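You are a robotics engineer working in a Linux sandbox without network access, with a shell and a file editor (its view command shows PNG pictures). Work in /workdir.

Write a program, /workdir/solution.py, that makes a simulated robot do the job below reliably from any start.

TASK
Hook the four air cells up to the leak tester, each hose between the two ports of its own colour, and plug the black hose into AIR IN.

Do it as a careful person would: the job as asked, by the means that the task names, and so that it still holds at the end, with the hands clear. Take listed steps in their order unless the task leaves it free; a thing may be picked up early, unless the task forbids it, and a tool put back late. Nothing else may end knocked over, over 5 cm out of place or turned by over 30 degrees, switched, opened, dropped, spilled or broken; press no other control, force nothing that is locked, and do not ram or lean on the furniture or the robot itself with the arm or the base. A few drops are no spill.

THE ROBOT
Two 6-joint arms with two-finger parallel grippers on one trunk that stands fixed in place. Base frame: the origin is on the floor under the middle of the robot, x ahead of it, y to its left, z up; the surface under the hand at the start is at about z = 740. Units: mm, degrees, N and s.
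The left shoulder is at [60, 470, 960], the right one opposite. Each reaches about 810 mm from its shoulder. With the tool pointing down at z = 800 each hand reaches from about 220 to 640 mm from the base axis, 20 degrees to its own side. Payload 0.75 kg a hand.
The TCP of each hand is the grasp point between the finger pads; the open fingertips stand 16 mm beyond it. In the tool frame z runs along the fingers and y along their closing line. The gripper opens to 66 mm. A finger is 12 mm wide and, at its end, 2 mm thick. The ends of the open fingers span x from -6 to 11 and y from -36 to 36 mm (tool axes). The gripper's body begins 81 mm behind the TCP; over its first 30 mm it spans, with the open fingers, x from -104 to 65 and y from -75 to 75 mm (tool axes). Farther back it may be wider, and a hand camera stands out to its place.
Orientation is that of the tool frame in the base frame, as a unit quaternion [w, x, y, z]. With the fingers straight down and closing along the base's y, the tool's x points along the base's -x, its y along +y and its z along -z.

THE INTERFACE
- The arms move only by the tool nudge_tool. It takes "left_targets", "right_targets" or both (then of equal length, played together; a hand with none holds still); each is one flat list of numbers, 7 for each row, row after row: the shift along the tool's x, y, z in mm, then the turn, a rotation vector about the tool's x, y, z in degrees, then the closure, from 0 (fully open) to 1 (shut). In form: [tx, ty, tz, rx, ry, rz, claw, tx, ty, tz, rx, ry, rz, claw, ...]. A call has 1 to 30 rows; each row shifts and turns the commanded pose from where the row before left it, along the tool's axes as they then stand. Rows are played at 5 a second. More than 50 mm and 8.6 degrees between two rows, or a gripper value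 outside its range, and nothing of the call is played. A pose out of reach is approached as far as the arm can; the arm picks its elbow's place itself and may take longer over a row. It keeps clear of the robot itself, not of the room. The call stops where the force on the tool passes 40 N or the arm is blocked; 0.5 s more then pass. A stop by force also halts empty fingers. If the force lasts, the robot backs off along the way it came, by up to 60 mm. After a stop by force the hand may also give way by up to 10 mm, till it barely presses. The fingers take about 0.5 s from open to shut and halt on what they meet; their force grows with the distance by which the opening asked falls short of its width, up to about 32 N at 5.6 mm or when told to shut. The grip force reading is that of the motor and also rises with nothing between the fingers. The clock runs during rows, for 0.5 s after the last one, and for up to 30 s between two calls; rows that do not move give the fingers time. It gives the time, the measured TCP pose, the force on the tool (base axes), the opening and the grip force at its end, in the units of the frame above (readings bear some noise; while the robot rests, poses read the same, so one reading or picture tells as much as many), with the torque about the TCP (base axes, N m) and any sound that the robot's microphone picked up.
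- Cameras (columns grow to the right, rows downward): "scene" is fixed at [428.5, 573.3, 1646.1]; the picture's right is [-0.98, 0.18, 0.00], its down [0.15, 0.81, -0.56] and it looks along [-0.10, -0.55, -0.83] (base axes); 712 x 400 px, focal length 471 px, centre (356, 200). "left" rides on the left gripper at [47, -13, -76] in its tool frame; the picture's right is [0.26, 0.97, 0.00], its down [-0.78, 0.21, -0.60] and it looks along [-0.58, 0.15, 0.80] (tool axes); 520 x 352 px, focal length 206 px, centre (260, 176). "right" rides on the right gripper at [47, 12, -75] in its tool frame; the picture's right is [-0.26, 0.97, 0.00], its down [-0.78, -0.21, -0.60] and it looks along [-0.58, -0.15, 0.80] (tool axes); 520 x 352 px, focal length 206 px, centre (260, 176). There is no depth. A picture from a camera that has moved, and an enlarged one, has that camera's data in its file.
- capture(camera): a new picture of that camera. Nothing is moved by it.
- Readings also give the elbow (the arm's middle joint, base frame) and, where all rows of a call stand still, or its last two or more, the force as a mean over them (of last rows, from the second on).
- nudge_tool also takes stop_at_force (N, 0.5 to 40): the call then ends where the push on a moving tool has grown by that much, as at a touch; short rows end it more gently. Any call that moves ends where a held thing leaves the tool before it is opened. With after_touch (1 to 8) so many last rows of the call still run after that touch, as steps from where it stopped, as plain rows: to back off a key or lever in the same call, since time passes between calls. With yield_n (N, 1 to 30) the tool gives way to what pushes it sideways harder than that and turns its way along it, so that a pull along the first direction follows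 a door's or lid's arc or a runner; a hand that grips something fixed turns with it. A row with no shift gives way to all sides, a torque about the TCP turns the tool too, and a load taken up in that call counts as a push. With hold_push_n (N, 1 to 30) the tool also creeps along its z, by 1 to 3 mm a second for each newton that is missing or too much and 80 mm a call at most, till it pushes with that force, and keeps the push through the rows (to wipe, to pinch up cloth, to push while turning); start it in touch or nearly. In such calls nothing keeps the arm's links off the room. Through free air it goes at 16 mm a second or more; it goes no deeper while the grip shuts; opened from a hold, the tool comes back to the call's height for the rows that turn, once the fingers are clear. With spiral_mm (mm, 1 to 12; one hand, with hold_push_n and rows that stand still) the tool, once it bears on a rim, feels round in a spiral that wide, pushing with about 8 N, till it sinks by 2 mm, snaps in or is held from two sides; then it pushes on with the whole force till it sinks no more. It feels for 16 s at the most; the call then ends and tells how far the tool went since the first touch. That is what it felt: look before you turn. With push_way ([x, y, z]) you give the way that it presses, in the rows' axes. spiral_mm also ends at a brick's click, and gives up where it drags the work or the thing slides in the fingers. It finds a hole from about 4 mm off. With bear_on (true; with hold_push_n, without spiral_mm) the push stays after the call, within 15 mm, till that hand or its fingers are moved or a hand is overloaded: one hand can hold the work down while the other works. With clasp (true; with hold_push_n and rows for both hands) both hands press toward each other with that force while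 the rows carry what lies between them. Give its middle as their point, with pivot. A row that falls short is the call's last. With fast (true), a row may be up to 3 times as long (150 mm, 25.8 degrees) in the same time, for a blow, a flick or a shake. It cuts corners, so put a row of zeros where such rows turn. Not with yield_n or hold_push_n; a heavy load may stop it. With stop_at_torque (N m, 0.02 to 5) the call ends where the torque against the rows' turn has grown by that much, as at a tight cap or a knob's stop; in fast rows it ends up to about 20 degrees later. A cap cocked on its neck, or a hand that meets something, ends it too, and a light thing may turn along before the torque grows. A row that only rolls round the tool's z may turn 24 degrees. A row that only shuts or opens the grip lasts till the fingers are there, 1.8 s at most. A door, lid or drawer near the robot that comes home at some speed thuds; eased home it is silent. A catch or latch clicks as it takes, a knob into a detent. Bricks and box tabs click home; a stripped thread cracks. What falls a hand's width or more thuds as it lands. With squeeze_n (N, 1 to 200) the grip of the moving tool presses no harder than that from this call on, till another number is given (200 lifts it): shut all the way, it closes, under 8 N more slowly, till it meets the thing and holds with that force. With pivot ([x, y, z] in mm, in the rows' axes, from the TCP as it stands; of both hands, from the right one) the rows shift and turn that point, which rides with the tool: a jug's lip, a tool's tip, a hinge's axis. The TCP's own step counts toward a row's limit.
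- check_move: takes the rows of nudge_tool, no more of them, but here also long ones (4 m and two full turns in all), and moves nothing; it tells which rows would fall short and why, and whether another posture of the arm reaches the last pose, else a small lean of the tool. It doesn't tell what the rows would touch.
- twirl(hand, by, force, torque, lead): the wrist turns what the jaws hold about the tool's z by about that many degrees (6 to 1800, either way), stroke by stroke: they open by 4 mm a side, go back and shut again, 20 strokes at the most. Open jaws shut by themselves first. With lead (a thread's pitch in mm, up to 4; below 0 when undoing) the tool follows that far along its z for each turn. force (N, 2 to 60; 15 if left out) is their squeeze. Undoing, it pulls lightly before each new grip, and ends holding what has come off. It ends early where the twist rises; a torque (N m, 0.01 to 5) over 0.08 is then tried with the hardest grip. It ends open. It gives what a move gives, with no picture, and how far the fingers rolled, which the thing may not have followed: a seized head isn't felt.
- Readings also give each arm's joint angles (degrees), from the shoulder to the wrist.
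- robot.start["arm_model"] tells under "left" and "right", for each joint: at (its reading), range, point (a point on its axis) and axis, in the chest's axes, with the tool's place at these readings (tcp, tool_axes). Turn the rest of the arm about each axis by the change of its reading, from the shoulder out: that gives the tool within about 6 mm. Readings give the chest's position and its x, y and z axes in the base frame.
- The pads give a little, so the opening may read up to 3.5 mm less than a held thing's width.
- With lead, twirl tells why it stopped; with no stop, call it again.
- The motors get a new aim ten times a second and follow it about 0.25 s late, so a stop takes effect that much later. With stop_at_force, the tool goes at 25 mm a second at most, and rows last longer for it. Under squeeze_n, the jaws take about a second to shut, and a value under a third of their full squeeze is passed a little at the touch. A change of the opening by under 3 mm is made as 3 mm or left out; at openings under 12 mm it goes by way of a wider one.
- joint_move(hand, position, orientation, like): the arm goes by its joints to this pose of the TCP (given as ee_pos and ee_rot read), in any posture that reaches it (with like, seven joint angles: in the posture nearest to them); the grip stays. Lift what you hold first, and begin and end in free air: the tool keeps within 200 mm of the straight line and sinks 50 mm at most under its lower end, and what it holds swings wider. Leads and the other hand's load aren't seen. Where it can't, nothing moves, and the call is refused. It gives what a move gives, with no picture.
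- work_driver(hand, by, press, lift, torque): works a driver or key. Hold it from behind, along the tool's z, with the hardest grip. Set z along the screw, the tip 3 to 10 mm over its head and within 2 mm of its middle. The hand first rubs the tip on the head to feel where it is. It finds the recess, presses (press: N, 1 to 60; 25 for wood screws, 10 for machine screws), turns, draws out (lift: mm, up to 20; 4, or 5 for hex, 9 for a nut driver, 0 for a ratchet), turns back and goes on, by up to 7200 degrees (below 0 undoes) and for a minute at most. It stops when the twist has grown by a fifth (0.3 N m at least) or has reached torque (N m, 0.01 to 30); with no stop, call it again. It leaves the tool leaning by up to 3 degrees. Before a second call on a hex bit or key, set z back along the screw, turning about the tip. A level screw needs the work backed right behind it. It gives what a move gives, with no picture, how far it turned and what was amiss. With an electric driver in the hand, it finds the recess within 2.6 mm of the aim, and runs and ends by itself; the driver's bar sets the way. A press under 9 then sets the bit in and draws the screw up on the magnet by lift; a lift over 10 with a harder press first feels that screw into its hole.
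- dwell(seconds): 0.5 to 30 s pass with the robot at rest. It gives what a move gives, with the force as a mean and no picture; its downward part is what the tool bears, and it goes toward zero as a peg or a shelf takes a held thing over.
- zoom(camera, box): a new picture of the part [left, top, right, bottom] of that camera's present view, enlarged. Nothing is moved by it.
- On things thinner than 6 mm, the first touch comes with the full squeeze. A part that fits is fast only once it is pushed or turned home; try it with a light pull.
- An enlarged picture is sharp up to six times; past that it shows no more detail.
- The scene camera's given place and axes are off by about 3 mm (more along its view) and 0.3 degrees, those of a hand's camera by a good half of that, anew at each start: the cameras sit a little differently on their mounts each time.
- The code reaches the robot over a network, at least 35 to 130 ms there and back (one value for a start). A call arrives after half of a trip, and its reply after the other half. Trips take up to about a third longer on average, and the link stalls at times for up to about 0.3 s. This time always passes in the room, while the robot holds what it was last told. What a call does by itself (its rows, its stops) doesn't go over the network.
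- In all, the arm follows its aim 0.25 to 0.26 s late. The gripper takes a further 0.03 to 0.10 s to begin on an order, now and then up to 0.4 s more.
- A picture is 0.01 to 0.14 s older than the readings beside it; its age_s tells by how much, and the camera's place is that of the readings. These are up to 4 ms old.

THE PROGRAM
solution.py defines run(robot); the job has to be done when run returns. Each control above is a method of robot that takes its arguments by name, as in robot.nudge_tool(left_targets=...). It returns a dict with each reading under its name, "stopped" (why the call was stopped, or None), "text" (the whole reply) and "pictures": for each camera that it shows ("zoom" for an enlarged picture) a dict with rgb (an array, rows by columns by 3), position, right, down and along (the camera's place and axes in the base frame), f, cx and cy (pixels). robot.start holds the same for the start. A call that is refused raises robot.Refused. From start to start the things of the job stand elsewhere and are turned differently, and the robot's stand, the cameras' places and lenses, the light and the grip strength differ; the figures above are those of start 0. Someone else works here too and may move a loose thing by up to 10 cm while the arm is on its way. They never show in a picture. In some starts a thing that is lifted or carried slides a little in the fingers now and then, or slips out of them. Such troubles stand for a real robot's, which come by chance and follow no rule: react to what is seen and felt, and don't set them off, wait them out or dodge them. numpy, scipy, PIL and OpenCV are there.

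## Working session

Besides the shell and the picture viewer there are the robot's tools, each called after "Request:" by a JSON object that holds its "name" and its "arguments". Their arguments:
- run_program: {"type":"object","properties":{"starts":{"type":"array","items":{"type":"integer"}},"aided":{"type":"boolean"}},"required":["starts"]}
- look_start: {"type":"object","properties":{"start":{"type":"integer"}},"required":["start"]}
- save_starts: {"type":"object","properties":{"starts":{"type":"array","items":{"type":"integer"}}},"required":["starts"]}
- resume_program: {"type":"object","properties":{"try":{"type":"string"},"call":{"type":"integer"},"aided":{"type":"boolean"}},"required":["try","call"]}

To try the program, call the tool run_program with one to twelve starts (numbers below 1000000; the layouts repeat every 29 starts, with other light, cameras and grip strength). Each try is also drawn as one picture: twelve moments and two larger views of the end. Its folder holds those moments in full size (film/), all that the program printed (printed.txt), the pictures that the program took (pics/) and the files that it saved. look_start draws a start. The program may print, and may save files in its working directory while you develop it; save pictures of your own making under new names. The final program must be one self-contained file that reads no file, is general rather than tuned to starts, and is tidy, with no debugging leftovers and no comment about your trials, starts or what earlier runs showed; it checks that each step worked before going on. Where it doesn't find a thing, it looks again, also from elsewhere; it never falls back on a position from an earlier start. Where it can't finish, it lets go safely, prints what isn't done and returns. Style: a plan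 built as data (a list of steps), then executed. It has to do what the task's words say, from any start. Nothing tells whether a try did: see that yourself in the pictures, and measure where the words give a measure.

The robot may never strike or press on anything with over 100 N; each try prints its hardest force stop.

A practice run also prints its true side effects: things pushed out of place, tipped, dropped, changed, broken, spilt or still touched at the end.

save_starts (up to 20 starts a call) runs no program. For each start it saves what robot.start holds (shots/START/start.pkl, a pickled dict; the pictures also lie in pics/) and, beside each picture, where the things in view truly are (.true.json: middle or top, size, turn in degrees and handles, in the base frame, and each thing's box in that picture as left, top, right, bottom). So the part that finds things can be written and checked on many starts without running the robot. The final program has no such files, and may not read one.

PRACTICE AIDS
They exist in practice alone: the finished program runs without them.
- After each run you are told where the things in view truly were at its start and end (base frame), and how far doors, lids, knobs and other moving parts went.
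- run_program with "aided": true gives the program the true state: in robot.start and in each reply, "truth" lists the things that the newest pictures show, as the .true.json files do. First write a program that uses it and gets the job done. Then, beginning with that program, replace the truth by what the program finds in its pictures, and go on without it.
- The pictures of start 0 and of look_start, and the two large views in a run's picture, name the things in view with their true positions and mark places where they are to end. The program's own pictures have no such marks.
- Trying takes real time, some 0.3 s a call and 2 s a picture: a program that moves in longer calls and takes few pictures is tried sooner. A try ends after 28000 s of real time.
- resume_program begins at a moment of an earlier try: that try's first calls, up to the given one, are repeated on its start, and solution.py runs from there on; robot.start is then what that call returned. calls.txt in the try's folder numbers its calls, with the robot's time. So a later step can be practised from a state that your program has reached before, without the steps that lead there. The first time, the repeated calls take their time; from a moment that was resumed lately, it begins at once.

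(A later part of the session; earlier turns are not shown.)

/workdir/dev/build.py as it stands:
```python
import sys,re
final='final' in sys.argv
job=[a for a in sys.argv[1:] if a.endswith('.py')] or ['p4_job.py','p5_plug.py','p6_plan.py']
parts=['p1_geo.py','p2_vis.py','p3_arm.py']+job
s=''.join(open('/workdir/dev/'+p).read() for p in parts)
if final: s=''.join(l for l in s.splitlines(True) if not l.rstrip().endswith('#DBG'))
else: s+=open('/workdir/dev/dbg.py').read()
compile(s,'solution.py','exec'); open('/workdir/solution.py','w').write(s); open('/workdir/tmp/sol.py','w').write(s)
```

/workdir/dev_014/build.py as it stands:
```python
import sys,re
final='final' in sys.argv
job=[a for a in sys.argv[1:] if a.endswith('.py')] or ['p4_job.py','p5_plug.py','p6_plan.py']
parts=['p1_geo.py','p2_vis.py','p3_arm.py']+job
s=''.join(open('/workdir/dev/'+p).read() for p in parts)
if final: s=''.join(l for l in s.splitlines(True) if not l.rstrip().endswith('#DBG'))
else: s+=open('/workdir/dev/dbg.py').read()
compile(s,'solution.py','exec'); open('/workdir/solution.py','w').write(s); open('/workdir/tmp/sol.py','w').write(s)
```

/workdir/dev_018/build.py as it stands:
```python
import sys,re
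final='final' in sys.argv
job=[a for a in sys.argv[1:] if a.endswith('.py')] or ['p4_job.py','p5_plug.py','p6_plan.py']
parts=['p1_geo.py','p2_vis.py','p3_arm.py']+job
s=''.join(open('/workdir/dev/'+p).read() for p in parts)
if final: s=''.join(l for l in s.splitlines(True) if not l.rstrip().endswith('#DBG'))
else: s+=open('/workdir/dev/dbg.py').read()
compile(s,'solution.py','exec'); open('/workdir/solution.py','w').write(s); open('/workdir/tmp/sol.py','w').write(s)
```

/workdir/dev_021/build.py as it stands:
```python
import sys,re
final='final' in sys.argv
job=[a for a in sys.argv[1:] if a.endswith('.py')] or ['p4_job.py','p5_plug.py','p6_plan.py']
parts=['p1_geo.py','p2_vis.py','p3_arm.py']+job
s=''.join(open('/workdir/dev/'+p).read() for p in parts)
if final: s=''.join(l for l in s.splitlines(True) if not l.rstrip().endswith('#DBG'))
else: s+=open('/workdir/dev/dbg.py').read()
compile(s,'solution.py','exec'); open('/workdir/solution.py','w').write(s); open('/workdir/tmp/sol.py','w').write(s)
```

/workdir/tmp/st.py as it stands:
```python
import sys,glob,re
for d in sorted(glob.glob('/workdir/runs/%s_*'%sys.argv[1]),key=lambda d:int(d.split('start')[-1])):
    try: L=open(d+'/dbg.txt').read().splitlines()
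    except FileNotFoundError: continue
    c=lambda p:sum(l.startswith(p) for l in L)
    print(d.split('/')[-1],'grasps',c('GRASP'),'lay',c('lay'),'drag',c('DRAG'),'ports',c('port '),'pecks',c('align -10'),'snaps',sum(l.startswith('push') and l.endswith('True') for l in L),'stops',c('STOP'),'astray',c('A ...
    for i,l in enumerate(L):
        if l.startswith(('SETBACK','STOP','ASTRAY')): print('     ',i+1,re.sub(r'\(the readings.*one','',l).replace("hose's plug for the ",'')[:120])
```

```bash
cd /workdir; cp -r dev dev_024; python3 tmp/st.py 024; ls runs/024_start150
```

```text
024_start145 grasps 11 lay 2 drag 1 ports 9 pecks 9 snaps 9 stops 1 astray 0 maxF 28.0
      119 STOP stopped in row 1 (left hand): the force on the tool passed its limit at 40 N  [] [443.33   2.14 794.18]
024_start149 grasps 11 lay 2 drag 1 ports 10 pecks 17 snaps 9 stops 4 astray 0 maxF 38.5
      101 STOP stopped in row 1 (left hand): the force on the tool passed its limit at 40 N  [] [442.24 105.78 794.44]
      217 STOP stopped in row 1 (left hand): the arm was blocked; the commanded pose is now the measured one [] [440.18 -63.58 795
      220 STOP stopped in row 3 (left hand): the arm was blocked; the commanded pose is now the measured one [] [440.7  -63.6  795
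      298 STOP stopped in row 1 (left hand): the arm was blocked; the commanded pose is now the measured one [] [442.35  -7.98 798
024_start150 grasps 13 lay 2 drag 1 ports 10 pecks 9 snaps 9 stops 0 astray 0 maxF 28.0
      177 SETBACK another hose is caught on the green plug 
      190 SETBACK the green tester is not in the fingers 
024_start153 grasps 10 lay 1 drag 0 ports 9 pecks 9 snaps 9 stops 2 astray 0 maxF 35.0
      98 STOP stopped in row 1 (left hand): the force on the tool passed its limit at 40 N  [] [489.69 100.63 793.27]
      101 STOP stopped in row 2 (left hand): the force on the tool passed its limit at 40 N  [] [491.12 100.55 793.38]
024_start155 grasps 13 lay 2 drag 3 ports 9 pecks 9 snaps 9 stops 0 astray 0 maxF 24.5
      178 SETBACK the red hose is out of reach 
      390 SETBACK the red rack is not in the fingers 
024_start164 grasps 9 lay 0 drag 4 ports 10 pecks 9 snaps 9 stops 1 astray 0 maxF 31.5
      83 STOP stopped in row 3 (right hand): the held thing left the tool; the commanded pose is now the measured one [] [ 416.24
      85 SETBACK the right arm was held up 
      147 SETBACK the yellow hose is not in the fingers 
024_start170 grasps 12 lay 3 drag 0 ports 9 pecks 9 snaps 9 stops 0 astray 0 maxF 24.5
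024_start174 grasps 10 lay 1 drag 1 ports 10 pecks 9 snaps 9 stops 1 astray 0 maxF 31.5
      242 STOP stopped in row 1 (left hand): the force on the tool passed its limit at 40 N  [] [438.35  56.85 797.28]
024_start176 grasps 11 lay 1 drag 1 ports 9 pecks 11 snaps 9 stops 0 astray 0 maxF 28.0
024_start182 grasps 10 lay 1 drag 0 ports 9 pecks 9 snaps 9 stops 0 astray 0 maxF 21.0
024_start187 grasps 13 lay 3 drag 1 ports 11 pecks 14 snaps 9 stops 0 astray 0 maxF 24.5
024_start194 grasps 12 lay 3 drag 0 ports 9 pecks 9 snaps 9 stops 0 astray 0 maxF 28.0
calls.txt
dbg.txt
film
film.png
pics
printed.txt
solution.py
trace.pkl
v001_survey.jpg
v002_cal.jpg
v003_cal.jpg
v004_cal.jpg
v005_cal.jpg
v006_cal.jpg
v007_cal.jpg
v008_cal.jpg
v009_cal.jpg
v010_survey.jpg
v011_cal.jpg
v012_cal.jpg
v013_cal.jpg
v014_cal.jpg
v015_cal.jpg
v016_cal.jpg
v017_cal.jpg
v018_cal.jpg
v019_cal.jpg
v020_cal.jpg
v021_cal.jpg
v022_seek.jpg
v023_seek.jpg
v024_seek.jpg
v025_seek.jpg
v026_seek.jpg
v027_seek.jpg
v028_seek.jpg
v029_seek.jpg
v030_seek.jpg
v031_seek.jpg
v032_seek.jpg
v033_seek.jpg
v034_seek.jpg
v035_seek.jpg
v036_port.jpg
v037_held.jpg
v038_seat.jpg
v039_seek.jpg
v040_seek.jpg
v041_seek.jpg
v042_seek.jpg
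v043_port.jpg
v044_held.jpg
v045_seat.jpg
v046_seek.jpg
v047_seek.jpg
v048_seek.jpg
v049_seek.jpg
v050_port.jpg
v051_held.jpg
v052_seek.jpg
v053_seek.jpg
v054_seek.jpg
v055_seek.jpg
v056_seek.jpg
v057_seek.jpg
v058_port.jpg
v059_held.jpg
v060_seat.jpg
v061_seek.jpg
v062_seek.jpg
v063_seek.jpg
v064_seek.jpg
v065_port.jpg
v066_held.jpg
v067_seat.jpg
v068_seek.jpg
v069_seek.jpg
v070_seek.jpg
v071_seek.jpg
v072_seek.jpg
v073_seek.jpg
v074_seek.jpg
v075_seek.jpg
v076_seek.jpg
v077_seek.jpg
v078_seek.jpg
v079_port.jpg
v080_held.jpg
v081_seat.jpg
v082_seek.jpg
v083_seek.jpg
v084_seek.jpg
v085_port.jpg
v086_held.jpg
v087_seat.jpg
v088_seek.jpg
v089_seek.jpg
v090_seek.jpg
v091_port.jpg
v092_held.jpg
v093_seat.jpg
v094_seek.jpg
v095_seek.jpg
v096_seek.jpg
v097_hose.jpg
v098_hose.jpg
v099_seek.jpg
v100_seek.jpg
v101_seek.jpg
v102_port.jpg
v103_held.jpg
v104_seat.jpg
v105_seat.jpg
v106_seat.jpg
v107_seat.jpg
v108_seat.jpg
v109_seat.jpg
v110_seat.jpg
v111_seat.jpg
v112_seat.jpg
v113_seek.jpg
v114_seek.jpg
v115_seek.jpg
v116_port.jpg
v117_held.jpg
v118_seat.jpg
v119_seat.jpg
v120_seat.jpg
v121_seat.jpg
v122_seat.jpg
v123_seat.jpg
```

View /workdir/runs/024_start150/film.png

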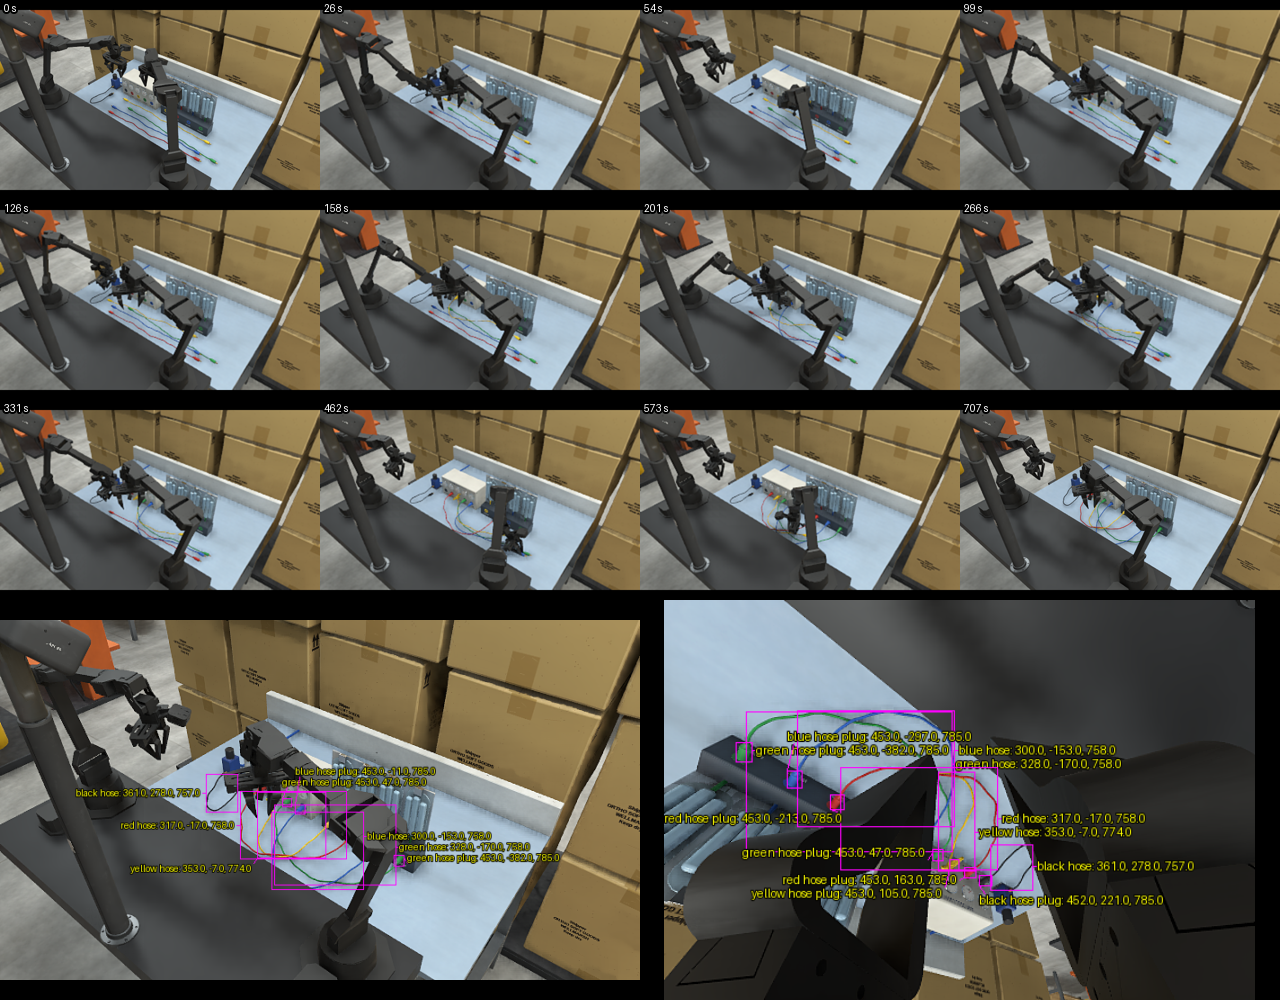

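```bash
cd /workdir; grep -n -i "seat\|SETBACK\|snap" runs/024_start150/dbg.txt | tail -40; cat runs/024_start150/printed.txt | tail; wc -l solution.py dev/*.py
```

```text
226:  pic 60 seat
227:seat green 0.64 [-0.35  0.13 -0.18] [ 0.57  0.28 -0.73]
265:  pic 67 seat
266:seat red 0.69 [-1.13  0.49  0.13] [ 1.18  0.22 -1.36]
317:  pic 81 seat
318:seat red 0.65 [-0.19 -0.36 -0.1 ] [-0.22 -0.17 -0.34]
353:  pic 87 seat
354:seat blue 0.66 [-0.04 -0.33 -0.13] [0.1  0.   0.01]
391:  pic 93 seat
392:seat green 0.65 [-0.78 -0.6  -0.04] [-0.5  -0.03  0.46]
440:  pic 104 seat
441:seat yellow 0.71 [-1.02 -0.07 -0.02] [ 0.05 -0.03 -0.4 ]
443:  pic 105 seat
444:seat yellow 0.69 [-1.1  -0.07  0.1 ] [-0.03  0.03 -0.43]
446:  pic 106 seat
447:seat green 0.65 [-0.82 -0.36  0.03] [-0.25 -0.23  0.44]
449:  pic 107 seat
450:seat blue 0.67 [-0.31 -0.08 -0.05] [-0.16 -0.2   0.13]
452:  pic 108 seat
453:seat red 0.64 [-0.6  -0.17  0.04] [ 0.21  0.17 -0.12]
455:  pic 109 seat
456:seat red 0.66 [-0.77  0.06  0.11] [ 1.6   0.28 -1.14]
458:  pic 110 seat
459:seat green 0.65 [-0.02 -0.11 -0.15] [ 0.64  0.13 -0.62]
461:  pic 111 seat
462:seat blue 0.65 [-0.11 -0.06 -0.13] [-0.1   0.23 -0.31]
464:  pic 112 seat
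465:seat yellow 0.68 [-0.92  0.05  0.36] [ 0.54 -0.07 -0.38]
498:  pic 118 seat
499:seat black 0.51 [-0.25  0.29  0.05] [ 1.89 -0.04 -1.7 ]
501:  pic 119 seat
502:seat red 0.65 [-0.71 -0.1   0.  ] [ 1.52  0.02 -1.34]
504:  pic 120 seat
505:seat yellow 0.67 [-0.96  0.09  0.44] [ 0.39 -0.04 -0.5 ]
507:  pic 121 seat
508:seat green 0.65 [ 0.25 -0.13 -0.27] [ 0.53  0.23 -0.68]
510:  pic 122 seat
511:seat blue 0.68 [-0.19  0.02 -0.15] [-0.1   0.14 -0.45]
513:  pic 123 seat
514:seat black 0.55 [-0.41  0.27  0.14] [ 2.1   0.23 -1.6 ]
time 706.5
  1714 solution.py
     8 dev/build.py
    25 dev/dbg.py
     1 dev/empty.py
    45 dev/exp2.py
    56 dev/exp3.py
    19 dev/exp4.py
    31 dev/kin.py
   194 dev/p1_geo.py
   305 dev/p2_vis.py
   270 dev/p3_arm.py
   166 dev/p4_job.py
   557 dev/p5_plug.py
   197 dev/p6_plan.py
    16 dev/plot.py
    39 dev/vis0.py
    65 dev/x1.py
    28 dev/x2.py
  3736 total
```

View /workdir/runs/024_start150/v105_seat.jpg

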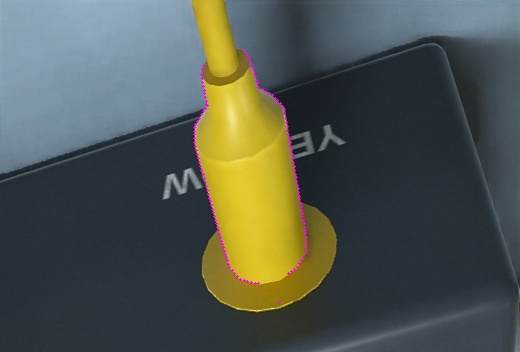

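```bash
cd /workdir; python3 dev/build.py final; python3 tmp/lint.py; wc solution.py; sed -n 1,520p solution.py
```

```text
undefined set()
unused ['_', '__init__', '__matmul__', '__str__', 'run']
long lines [] 1657
 1657  9550 76238 solution.py
"""Hooks four air cells up to a leak tester and plugs the air supply in.

The arms are first calibrated against the rows of ports. Each plug is then
found with the scene camera, measured with the hand camera, picked up with the
hand tilted forward, measured again in the fingers and pushed into its port.
Lengths are in mm, angles in degrees, forces in N.
"""
import functools
import itertools
from contextlib import suppress
from dataclasses import dataclass, field

import cv2
import numpy as np
from scipy.optimize import least_squares
from scipy.spatial import cKDTree
from scipy.spatial.transform import Rotation

X, Y, Z = np.eye(3)
COLOURS = ("red", "yellow", "green", "blue")
BENCH = 740.0               # height of the bench top
PORT_HEIGHT = 785.0
DISC_RADIUS = 13.5          # the coloured ring round a port
REGULATOR_OUTLET = np.array([-8.0, 248.0, -25.0])      # in the tester's frame
BENCH_DEPTH = 255.0         # from the tester's face to the bench's front edge
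EDGE_MARGIN = 40.0          # an end that lies nearer than this to the edge may slide off

# A plug's frame lies in the middle of its body, x toward the nipple.
PLUG_RADIUS = 8.0
PLUG_FACE = 13.0
PLUG_TIP = 26.3
PLUG_TAIL = -23.0
HOSE_RADIUS = 3.0
PLUG_PROFILE = ((13, 8), (-13, 8), (-17, 4.5), (-23, 4), (13, 3), (24, 3), (25.5, 2.2), (26.3, 0.9))

FULL_GAP = 66.0
TAKING_GAP = 25.0
ARM_LENGTH = 610.0          # from the shoulder to the wrist joint
WRIST = 200.0               # from the TCP back to the wrist joint
FINGER_END = 16.0           # the fingertips beyond the TCP
FINGER_HALF_WIDTH = 6.0
STAND = ((-500, -900, 0), (176, 900, 866))      # the robot's own body
TILT = 40.0                 # the hand's tilt from the vertical when it plugs in


class Setback(Exception):
    """An attempt did not work out; the step may be tried again."""


# ---------------------------------------------------------------- geometry

def unit(v):
    return v / np.linalg.norm(v, axis=-1, keepdims=True)


def turn(vector):
    """The rotation matrix of a rotation vector in degrees."""
    return cv2.Rodrigues(np.radians(np.asarray(vector, float)))[0]


def turn_vector(matrix):
    return Rotation.from_matrix(matrix).as_rotvec(degrees=True)


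def squared(axes):
    """The rotation matrix nearest to these rounded axes."""
    return Rotation.from_matrix(axes).as_matrix()


def angle_between(a, b):
    return np.degrees(np.arccos(np.clip(unit(a) @ unit(b), -1, 1)))


@dataclass(eq=False)
class Pose:
    p: np.ndarray
    R: np.ndarray

    def __matmul__(self, other):
        return Pose(self.p + self.R @ other.p, self.R @ other.R)

    def inverse(self):
        return Pose(-self.p @ self.R, self.R.T)

    def apply(self, points):
        return np.asarray(points) @ self.R.T + self.p

    def local(self, points):
        return (np.asarray(points) - self.p) @ self.R

    def shifted(self, vector):
        return Pose(self.p + vector, self.R)

    def varied(self, six):
        """Shifted and turned along its own axes."""
        return self @ Pose(np.asarray(six[:3], float), turn(six[3:]))


def level_frame(point, axis):
    """A frame with x along the axis and y level."""
    axis = unit(axis)
    side = unit(np.cross(Z, axis) + 1e-9 * Y)
    return Pose(np.asarray(point, float), np.column_stack([axis, side, np.cross(axis, side)]))


def heading(yaw):
    return turn(yaw * Z) @ X


def yaw_of(axis):
    return np.degrees(np.arctan2(axis[1], axis[0]))


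def hand_turn(yaw, tilt, lean=0.0):
    """Fingers down, tilted toward the heading yaw, then leant about that heading."""
    return turn(yaw * Z) @ turn(lean * X) @ turn((180 - tilt) * Y)


def box_points(xs, ys, zs, pitch=14.0):
    """Points spread over the surface of a box."""
    axes = [np.linspace(a, b, int(np.ceil((b - a) / pitch)) + 1) for a, b in (xs, ys, zs)]
    grid = np.array(list(itertools.product(*axes)))
    return grid[((grid == grid.min(0)) | (grid == grid.max(0))).any(1)]


HAND_BODY = np.vstack([
    box_points((-22, 22), (-77, 77), (-100, -72)),       # finger rail
    box_points((-62, 28), (-27, 27), (-131, -96)),       # motor
    box_points((-112, -62), (-27, 27), (-135, -92)),     # bracket
    box_points((38, 63), (-23, 23), (-95, -74)),         # camera
    box_points((-24, 24), (-36, 36), (-170, -131), 20),  # wrist
    box_points((-40, 40), (-40, 40), (-240, -170), 27)])


def finger_section(z):
    """Half the width and the thickness of a finger at this place along the tool."""
    return (np.interp(-z, [-FINGER_END, 47, 58], [FINGER_HALF_WIDTH, 27, 20]),
            np.interp(-z, [-FINGER_END, 45], [2, 21]))


@functools.lru_cache
def finger_points(gap):
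    """Points on the edges of both fingers, in the tool frame."""
    zs = np.r_[np.arange(FINGER_END, -8, -3), np.arange(-8, -73, -8)]
    return np.array([(x * w, side * (gap / 2 + d), z) for z, w, depth in zip(zs, *finger_section(zs))
                     for x in (-1, 0, 1) for side in (-1, 1) for d in (0, depth)])


def box_distance(points, boxes):
    """How far each point is from the nearest box; negative inside one."""
    low, high = np.array(boxes, float).transpose(1, 0, 2)
    outside = np.maximum(low - points[:, None], points[:, None] - high)
    return (np.linalg.norm(np.maximum(outside, 0), axis=2) + np.minimum(outside.max(2), 0)).min(1)


def around(point, radius):
    return point + radius * np.vstack([np.eye(3), -np.eye(3)])


@dataclass(eq=False)
class Panel:
    """A fixed row of ports. Its frame lies amid the row, x into the face, z up."""
    name: str
    hand: str
    pitch: float
    count: int
    side: float             # the y from which its hand begins to look for it
    reach: tuple            # the stretch of bench along it where its plugs are first looked for
    blocks: tuple           # solid boxes that belong to it, as (low corner, high corner)
    pose: Pose = None
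    slots: dict = field(default_factory=dict)
    plugged: set = field(default_factory=set)

    def __str__(self):
        return "the " + self.name

    def port(self, colour):
        return Pose(self.pose.apply(self.slots[colour] * Y), self.pose.R)

    def clearance(self, points):
        plugs = [((-38, self.slots[c] - 8, -8), (0, self.slots[c] + 8, 8)) for c in self.plugged]
        return box_distance(self.pose.local(points), [*self.blocks, *plugs])


def make_panels():
    tester = Panel("tester", "left", 58.0, 5, 100.0, (-190, 260), (
        ((0, -147, -99), (135, 147, 95)),       # case
        ((-5, -140, 25), (0, 140, 72)),          # gauges
        ((-5, 218, -99), (75, 285, 70))))        # pressure regulator
    rack = Panel("rack", "right", 84.0, 4, -250.0, (-400, 170), (
        ((0, -167, -99), (70, 167, 20)),         # manifold
        ((28, -175, 20), (70, 175, 210))))       # cells and their plate
    return tester, rack


# ------------------------------------------------------------------ vision

class View:
    """A picture with the pose and lens of its camera."""

    def __init__(self, picture):
        self.rgb = picture["rgb"].astype(np.float32)
        self.linear = (self.rgb / 255) ** 2.2
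        self.size = np.array(self.rgb.shape[1::-1])
        self.f = picture["f"]
        self.centre = np.array([picture["cx"], picture["cy"]]) - 0.5
        axes = np.column_stack([picture["right"], picture["down"], picture["along"]])
        self.pose = Pose(np.array(picture["position"], float), squared(axes))
        self.joints = None
        self.tool = None
        self._tints = {}

    def project(self, points):
        local = self.pose.local(points)
        return local[..., :2] / np.maximum(local[..., 2:], 1) * self.f + self.centre

    def rays(self, pixels):
        flat = (np.asarray(pixels, float) - self.centre) / self.f
        return np.concatenate([flat, np.ones_like(flat[..., :1])], -1) @ self.pose.R.T

    def on_level(self, pixels, height):
        rays = self.rays(pixels)
        return self.pose.p + rays * (height - self.pose.p[2]) / np.minimum(rays[..., 2:], -1e-3)

    def scale(self, points):
        """Pixels per mm at these points."""
        return self.f / np.maximum(self.pose.local(points)[..., 2], 1)

    def shows(self, pixels, margin=0):
        return ((pixels >= margin) & (pixels <= self.size - 1 - margin)).all(-1)

    def tint(self, colour):
        """How much each pixel looks like the colour: about 1 on it, 0 off it."""
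        if colour not in self._tints:
            r, g, b = cv2.split(cv2.GaussianBlur(self.rgb, (0, 0), 0.8))
            top = np.maximum(np.maximum(r, g), b) + 12
            if colour == "black":
                bright = cv2.dilate(cv2.blur(top, (9, 9)), np.ones((61, 61), np.uint8))
                tint = (np.log(cv2.blur(bright, (31, 31)) / top) - 0.25) / 0.85
                tint *= np.clip(2.5 - 5 * (top - 12 - np.minimum(np.minimum(r, g), b)) / top, 0, 1)
            elif colour == "red":
                tint = (r - np.maximum(g, b)) / top / 0.55
            elif colour == "yellow":
                tint = (np.minimum(r, g) - b) / top / 0.55
            elif colour == "green":
                tint = (g - np.maximum(r, b)) / top / 0.3
            else:
                tint = ((b - r) / top - 0.3) / 0.35 * np.clip(8 * (b - g) / top, 0, 1)
            self._tints[colour] = np.clip(tint, 0, 1).astype(np.float32)
        return self._tints[colour]


def sample(image, pixels):
    pixels = np.asarray(pixels, np.float32)
    flat = pixels.reshape(-1, pixels.shape[-2], 2)
    values = cv2.remap(image, flat, None, cv2.INTER_LINEAR, borderMode=cv2.BORDER_REPLICATE)
    return values.reshape(pixels.shape[:-1] + image.shape[2:])


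def find_edges(view, colour, pixels, normals, reach):
    """How far out along each normal the colour ends, and whether it does."""
    steps = np.arange(-reach - 1, reach + 1.1, 0.5)
    tint = sample(view.tint(colour), pixels[:, None] + normals[:, None] * steps[:, None])
    fall = tint[:, :-4] - tint[:, 4:]
    best = (fall * (1 - 0.4 * (steps[2:-2] / reach) ** 2)).argmax(1)
    offsets = steps[2:-2][best]
    found = fall[np.arange(len(best)), best] > 0.13
    steps = np.arange(-3, 3.1, 0.25)
    across = pixels[:, None] + normals[:, None] * (offsets[:, None] + steps)[..., None]
    light = sample(view.linear, across)
    inner, outer = light[:, :3].mean(1, keepdims=True), light[:, -3:].mean(1, keepdims=True)
    share = ((light - outer) * (inner - outer)).sum(2) / (((inner - outer) ** 2).sum(2) + 1e-7)
    offsets = offsets + steps[0] - 0.125 + 0.25 * np.clip(share, -0.2, 1.2).sum(1)
    return offsets, found & view.shows(across).all(1)


def round_blobs(view, colour):
    """The middles of the elliptic patches of a colour."""
    mask = (view.tint(colour) > 0.6).astype(np.uint8)
    blobs = []
    for outline in cv2.findContours(mask, cv2.RETR_EXTERNAL, cv2.CHAIN_APPROX_NONE)[0]:
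        area = cv2.contourArea(outline)
        if area > 25 and len(outline) >= 8:
            middle, (short, long), _ = cv2.fitEllipse(outline)
            if abs(np.pi * short * long / 4 / area - 1) < 0.1 and short > 0.3 * long:
                radius = (long + 1) / 2 / view.scale(view.on_level(middle, PORT_HEIGHT))
                if 0.7 < radius / DISC_RADIUS < 1.6:
                    blobs.append(np.array(middle))
    return blobs


def find_panel(view, panel):
    """Looks for the panel's row of four coloured ports; sets its pose and slots."""
    rows = []
    for pixels in itertools.product(*[round_blobs(view, colour) for colour in COLOURS]):
        pixels = np.array(pixels)
        points = view.on_level(pixels, PORT_HEIGHT)
        order = np.argsort(-points[:, 1])
        steps = -np.diff(points[order], axis=0)
        crooked = np.linalg.svd(pixels - pixels.mean(0))[1][1]
        uneven = np.abs(np.linalg.norm(steps, axis=1) / panel.pitch - 1).max()
        if crooked < 2.5 and uneven < 0.22 and angle_between(steps.sum(0), Y) < 30:
            rows.append((crooked + 10 * uneven, points[order], [COLOURS[i] for i in order]))
    if not rows:
        return False
    _, points, names = min(rows, key=lambda row: row[0])
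    if panel.count > len(names):        # AIR IN is the tester's leftmost port
        names, points = ["black"] + names, np.vstack([2 * points[0] - points[1], points])
    panel.slots = {name: ((panel.count - 1) / 2 - i) * panel.pitch for i, name in enumerate(names)}
    panel.pose = level_frame(np.mean(points, 0), np.cross(points[0] - points[-1], Z))
    return True


def fit_disc(view, colour, port, slack):
    """Where a port truly is, from the rim of its disc; None if too little of it shows."""
    angles = np.linspace(0, 2 * np.pi, 60, endpoint=False)
    ring = DISC_RADIUS * np.column_stack([0 * angles, np.cos(angles), np.sin(angles)])
    shift = np.zeros(3)
    for reach in (max(3.0, slack * view.scale(port.p)), 3.0, 2.0):
        pixels = view.project(port.apply(ring + shift))
        tangents = np.roll(pixels, -1, 0) - np.roll(pixels, 1, 0)
        normals = unit(tangents[:, ::-1] * [1, -1] + 1e-9)
        normals *= np.sign(((pixels - pixels.mean(0)) * normals).sum())
        offsets, found = find_edges(view, colour, pixels, normals, reach)
        if found.sum() < 24:
            return None
        edges = pixels + normals * offsets[:, None]

        def misfit(s):
            gaps = ((view.project(port.apply(ring + s)) - edges) * normals).sum(1)
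            return np.r_[gaps[found], s[0] * 0.8]

        fit = least_squares(misfit, shift, loss="cauchy", f_scale=reach / 6)
        shift = fit.x
    agree = np.abs(fit.fun[:-1]) < 0.7
    if agree.sum() < 30 or np.linalg.svd(normals[found][agree])[1][1] < 2.8:
        return None
    return Pose(port.apply(shift), port.R)


PLUG_VERTICES = np.array([(s, r * np.cos(a), r * np.sin(a)) for s, r in PLUG_PROFILE
                          for a in np.radians(np.arange(0, 360, 30))])
PLUG_PARTS = (np.arange(0, 36), np.arange(24, 48), np.arange(48, 96))   # body, boot, nipple


def plug_outline(view, plug):
    """Points on the outline of a plug's body and boot (plug frame), with their normals."""
    pixels = view.project(plug.apply(PLUG_VERTICES)).astype(np.float32)
    hulls = [part[cv2.convexHull(pixels[part], returnPoints=False)[:, 0]] for part in PLUG_PARTS]
    hose = cv2.convexHull(view.project(plug.apply(np.vstack([
        PLUG_VERTICES[48:60] + (PLUG_TAIL - PLUG_FACE) * X,
        PLUG_VERTICES[36:48] - 12 * X]))).astype(np.float32))
    spacing = max(1.5, 0.7 * view.scale(plug.p))
    points, normals = [], []
    for hull in hulls[:2]:
        covers = [pixels[other] for other in hulls if other is not hull] + [hose]
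        for i, j in zip(hull, np.roll(hull, -1)):
            edge = pixels[j] - pixels[i]
            count = int(np.linalg.norm(edge) / spacing + 0.5)
            normal = unit(edge[::-1] * [1, -1] + 1e-9)
            normal *= np.sign(normal @ (pixels[i] - pixels[hull].mean(0)))
            for t in (np.arange(count) + 0.5) / max(count, 1):
                probe = tuple(map(float, pixels[i] + t * edge + 2 * normal))
                if all(cv2.pointPolygonTest(cover, probe, False) < 0 for cover in covers):
                    points.append(PLUG_VERTICES[i] * (1 - t) + PLUG_VERTICES[j] * t)
                    normals.append(normal)
    return np.array(points).reshape(-1, 3), np.array(normals).reshape(-1, 2)


def fit_plug(view, colour, plug, prior, reaches, hidden=None):
    """Fits the plug's outline to the picture. Gives its pose and the share of it that agrees.

    prior(pose) lists how far a pose is from what is expected, in standard deviations;
    reaches are the search widths in mm; hidden(points) marks points that cannot be seen.
    """
    agreement = 0.0
    scale = view.scale(plug.p)
    for reach in reaches:
        points, normals = plug_outline(view, plug)
        if hidden is not None:
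            keep = ~hidden(plug.apply(points))
            points, normals = points[keep], normals[keep]
        if len(points) < 12:
            return plug, 0.0
        pixels = view.project(plug.apply(points))
        offsets, found = find_edges(view, colour, pixels, normals, max(2.0, reach * scale))
        if found.sum() < 10:
            return plug, 0.0
        edges = pixels + normals * offsets[:, None]
        noise = max(0.4, 0.06 * scale, 0.25 * reach * scale)

        def gaps(pose):
            return ((view.project(pose.apply(points)) - edges) * normals).sum(1)[found]

        def misfit(six):
            pose = plug.varied(six)
            softened = gaps(pose) / noise
            return np.r_[0.6 * np.sign(softened) * np.sqrt(np.log1p(softened ** 2)), prior(pose), six[3] / 12]

        plug = plug.varied(least_squares(misfit, np.zeros(6), x_scale=[1, 1, 1, 5, 3, 3], max_nfev=12).x)
        agreement = (np.abs(gaps(plug)) < max(0.8, 0.25 * scale)).sum() / len(points)
    return plug, agreement


def lying_prior(height_sd, pitch_sd):
    return lambda pose: [(pose.p[2] - BENCH - PLUG_RADIUS) / height_sd, np.degrees(pose.R[2, 0]) / pitch_sd]


def plug_likeness(view, tint, middles, axes):
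    """For each middle and axis: how well the tint forms a plug with a hose behind it."""
    sights = unit(middles - view.pose.p)
    sides = unit(np.cross(axes, sights))
    slant = np.abs((axes * sights).sum(1))
    bulge = (PLUG_RADIUS * slant / np.sqrt(1.02 - slant ** 2))[:, None]

    def look(spots, stretch=0):
        along, across = np.array(spots, float).T
        points = (middles[:, None] + (along + stretch * bulge)[..., None] * axes[:, None]
                  + across[:, None] * sides[:, None])
        return sample(tint, view.project(points))

    body = look([(s, t) for s in (-11, -6, 0, 6, 11) for t in (-5.5, 0, 5.5)] + [(-16, 0), (-21, 0)]).mean(1)
    flanks = look([(s, t) for s in (-12, -4, 4, 12) for t in (-11.5, 11.5)]).mean(1)
    ahead = look([(16, -6), (16, 6), (21, -7), (21, 7), (31, 0), (36, 0), (36, -4), (36, 4)], 1).mean(1)
    neck = look([(-21, -8), (-21, 8)], -0.7).mean(1)
    hose = np.mean([look([(s, t * (s + 18) / 12) for t in range(-4, 5)]).max(1) for s in (-30, -37, -44)], 0)
    return body - 0.6 * flanks - 0.4 * ahead - 0.2 * neck + 0.25 * (hose - 1)


def find_plugs(view, colour, allowed, height_sd):
    """The plugs of a colour that lie on the bench where allowed(points) holds, the likeliest first."""
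    rows, columns = np.indices(view.rgb.shape[:2])
    points = view.on_level(np.dstack([columns, rows]), BENCH + PLUG_RADIUS)
    glint = 2 * max(1, int(2.5 * np.median(view.scale(points)))) + 1
    tint = cv2.morphologyEx(view.tint(colour), cv2.MORPH_CLOSE, np.ones((glint, glint), np.uint8))
    thickness = cv2.distanceTransform((tint > 0.5).astype(np.uint8), cv2.DIST_L2, 5) / view.scale(points)
    ridge = (thickness > 3.8) & (thickness < 14) & (thickness > 0.9 * cv2.dilate(thickness, np.ones((9, 9), np.uint8)))
    spots = points[ridge][np.argsort(np.abs(thickness[ridge] - PLUG_RADIUS - 1))]
    spots = spots[allowed(spots)]
    shifts = np.array([(x, y, 0) for x in np.arange(-9, 10, 1.5) for y in np.arange(-9, 10, 1.5)])
    axes = np.array([heading(yaw) for yaw in range(0, 360, 10)])
    plugs = []
    for _ in range(14):
        if len(spots) == 0:
            break
        middles, ways = np.repeat(spots[0] + shifts, len(axes), 0), np.tile(axes, (len(shifts), 1))
        likeness = plug_likeness(view, tint, middles, ways)
        best = likeness.argmax()
        spots = spots[np.linalg.norm(spots - spots[0], axis=1) > 12]
        if likeness[best] > 0.3:
            plug, agreement = fit_plug(view, colour, level_frame(middles[best], ways[best]),
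                                       lying_prior(height_sd, 6), (3, 2, 1, 0.6))
            plugs.append((likeness[best] + agreement, plug))
    kept = []
    for merit, plug in sorted(plugs, key=lambda entry: -entry[0]):
        if merit > 0.95 and all(np.linalg.norm(plug.p - other.p) > 15 for _, other in kept):
            kept.append((merit, plug))
    return [plug for _, plug in kept]


def crossed(view, colour, plug):
    """Whether a hose of another colour runs over the plug's body."""
    side = unit(np.cross(plug.R[:, 0], plug.p - view.pose.p))
    body = np.array([plug.p + s * plug.R[:, 0] + t * side for s in range(-14, 15, 2) for t in range(-6, 7, 2)])
    tint = np.max([view.tint(other) for other in COLOURS if other != colour], 0)
    return (sample(tint, view.project(body)) > 0.5).mean() > 0.15


def find_stretches(view, colour, allowed):
    """Frames along the stretches of a hose that lie straight on the bench where allowed(points) holds."""
    least = 0.52 if colour == "yellow" else 0.4      # red beside green blurs into a dull yellow
    points = view.on_level(np.argwhere(view.tint(colour) > least)[:, ::-1], BENCH + HOSE_RADIUS)
    points = points[allowed(points)]
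    stretches = []
    for seed in points[np.unique(np.round(points / 10), axis=0, return_index=True)[1]]:
        near = points[np.linalg.norm(points - seed, axis=1) < 16]
        if len(near) > 15:
            spreads, axes = np.linalg.eigh(np.cov(near.T))
            if spreads[2] > 7 ** 2 and spreads[1] < 3.2 ** 2:
                stretches.append(level_frame(near.mean(0), axes[:, 2]))
    return stretches


def continued(stretch, stretches):
    """Whether the hose goes on beyond a stretch, which tells it from a short patch of the same colour."""
    along, across, _ = np.abs(stretch.local([other.p for other in stretches])).T
    return ((along > 30) & (along < 70) & (across < 0.5 * along)).any()


def among_fingers(view, gap, beyond):
    """A test for points that a finger hides or, within beyond mm, stands behind."""
    def test(points):
        ends = view.tool.local(points)
        sights = unit(ends - view.tool.local(view.pose.p))
        x, y, z = (ends[:, None] + np.arange(-60.0, beyond, 1.0)[:, None] * sights[:, None]).transpose(2, 0, 1)
        width, depth = finger_section(z)
        outward = np.abs(y) - gap / 2
        return ((z < FINGER_END + 1) & (np.abs(x) < width + 1) & (outward > -0.7) & (outward < depth + 1)).any(1)
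    return test

# -------------------------------------------------------------------- arms

def call(robot, control, **arguments):
    """Works one of the robot's controls. A refusal is a setback."""
    try:
        return getattr(robot, control)(**arguments)
    except robot.Refused as refusal:
        raise Setback("the robot refused: %s" % refusal) from refusal


class Arm:
    """One arm, steered in joint space so that its joints' friction can be allowed for.

    Joint angles are as the motors read them; offsets turns them into true ones.
    """
    JOINTS = [0, 1, 3, 4, 5, 6]
    STIFFNESS = np.array([2.5, 4.5, 7.8, 1.1, 2.0, 0.5])        # N m per degree
    SAG = np.array([0, -1.1, -0.25, -0.12, 0.1, -0.05])
    FRICTION = np.array([0.2, 0.9, 0.33, 0.18, 0.17, 0.12])
```

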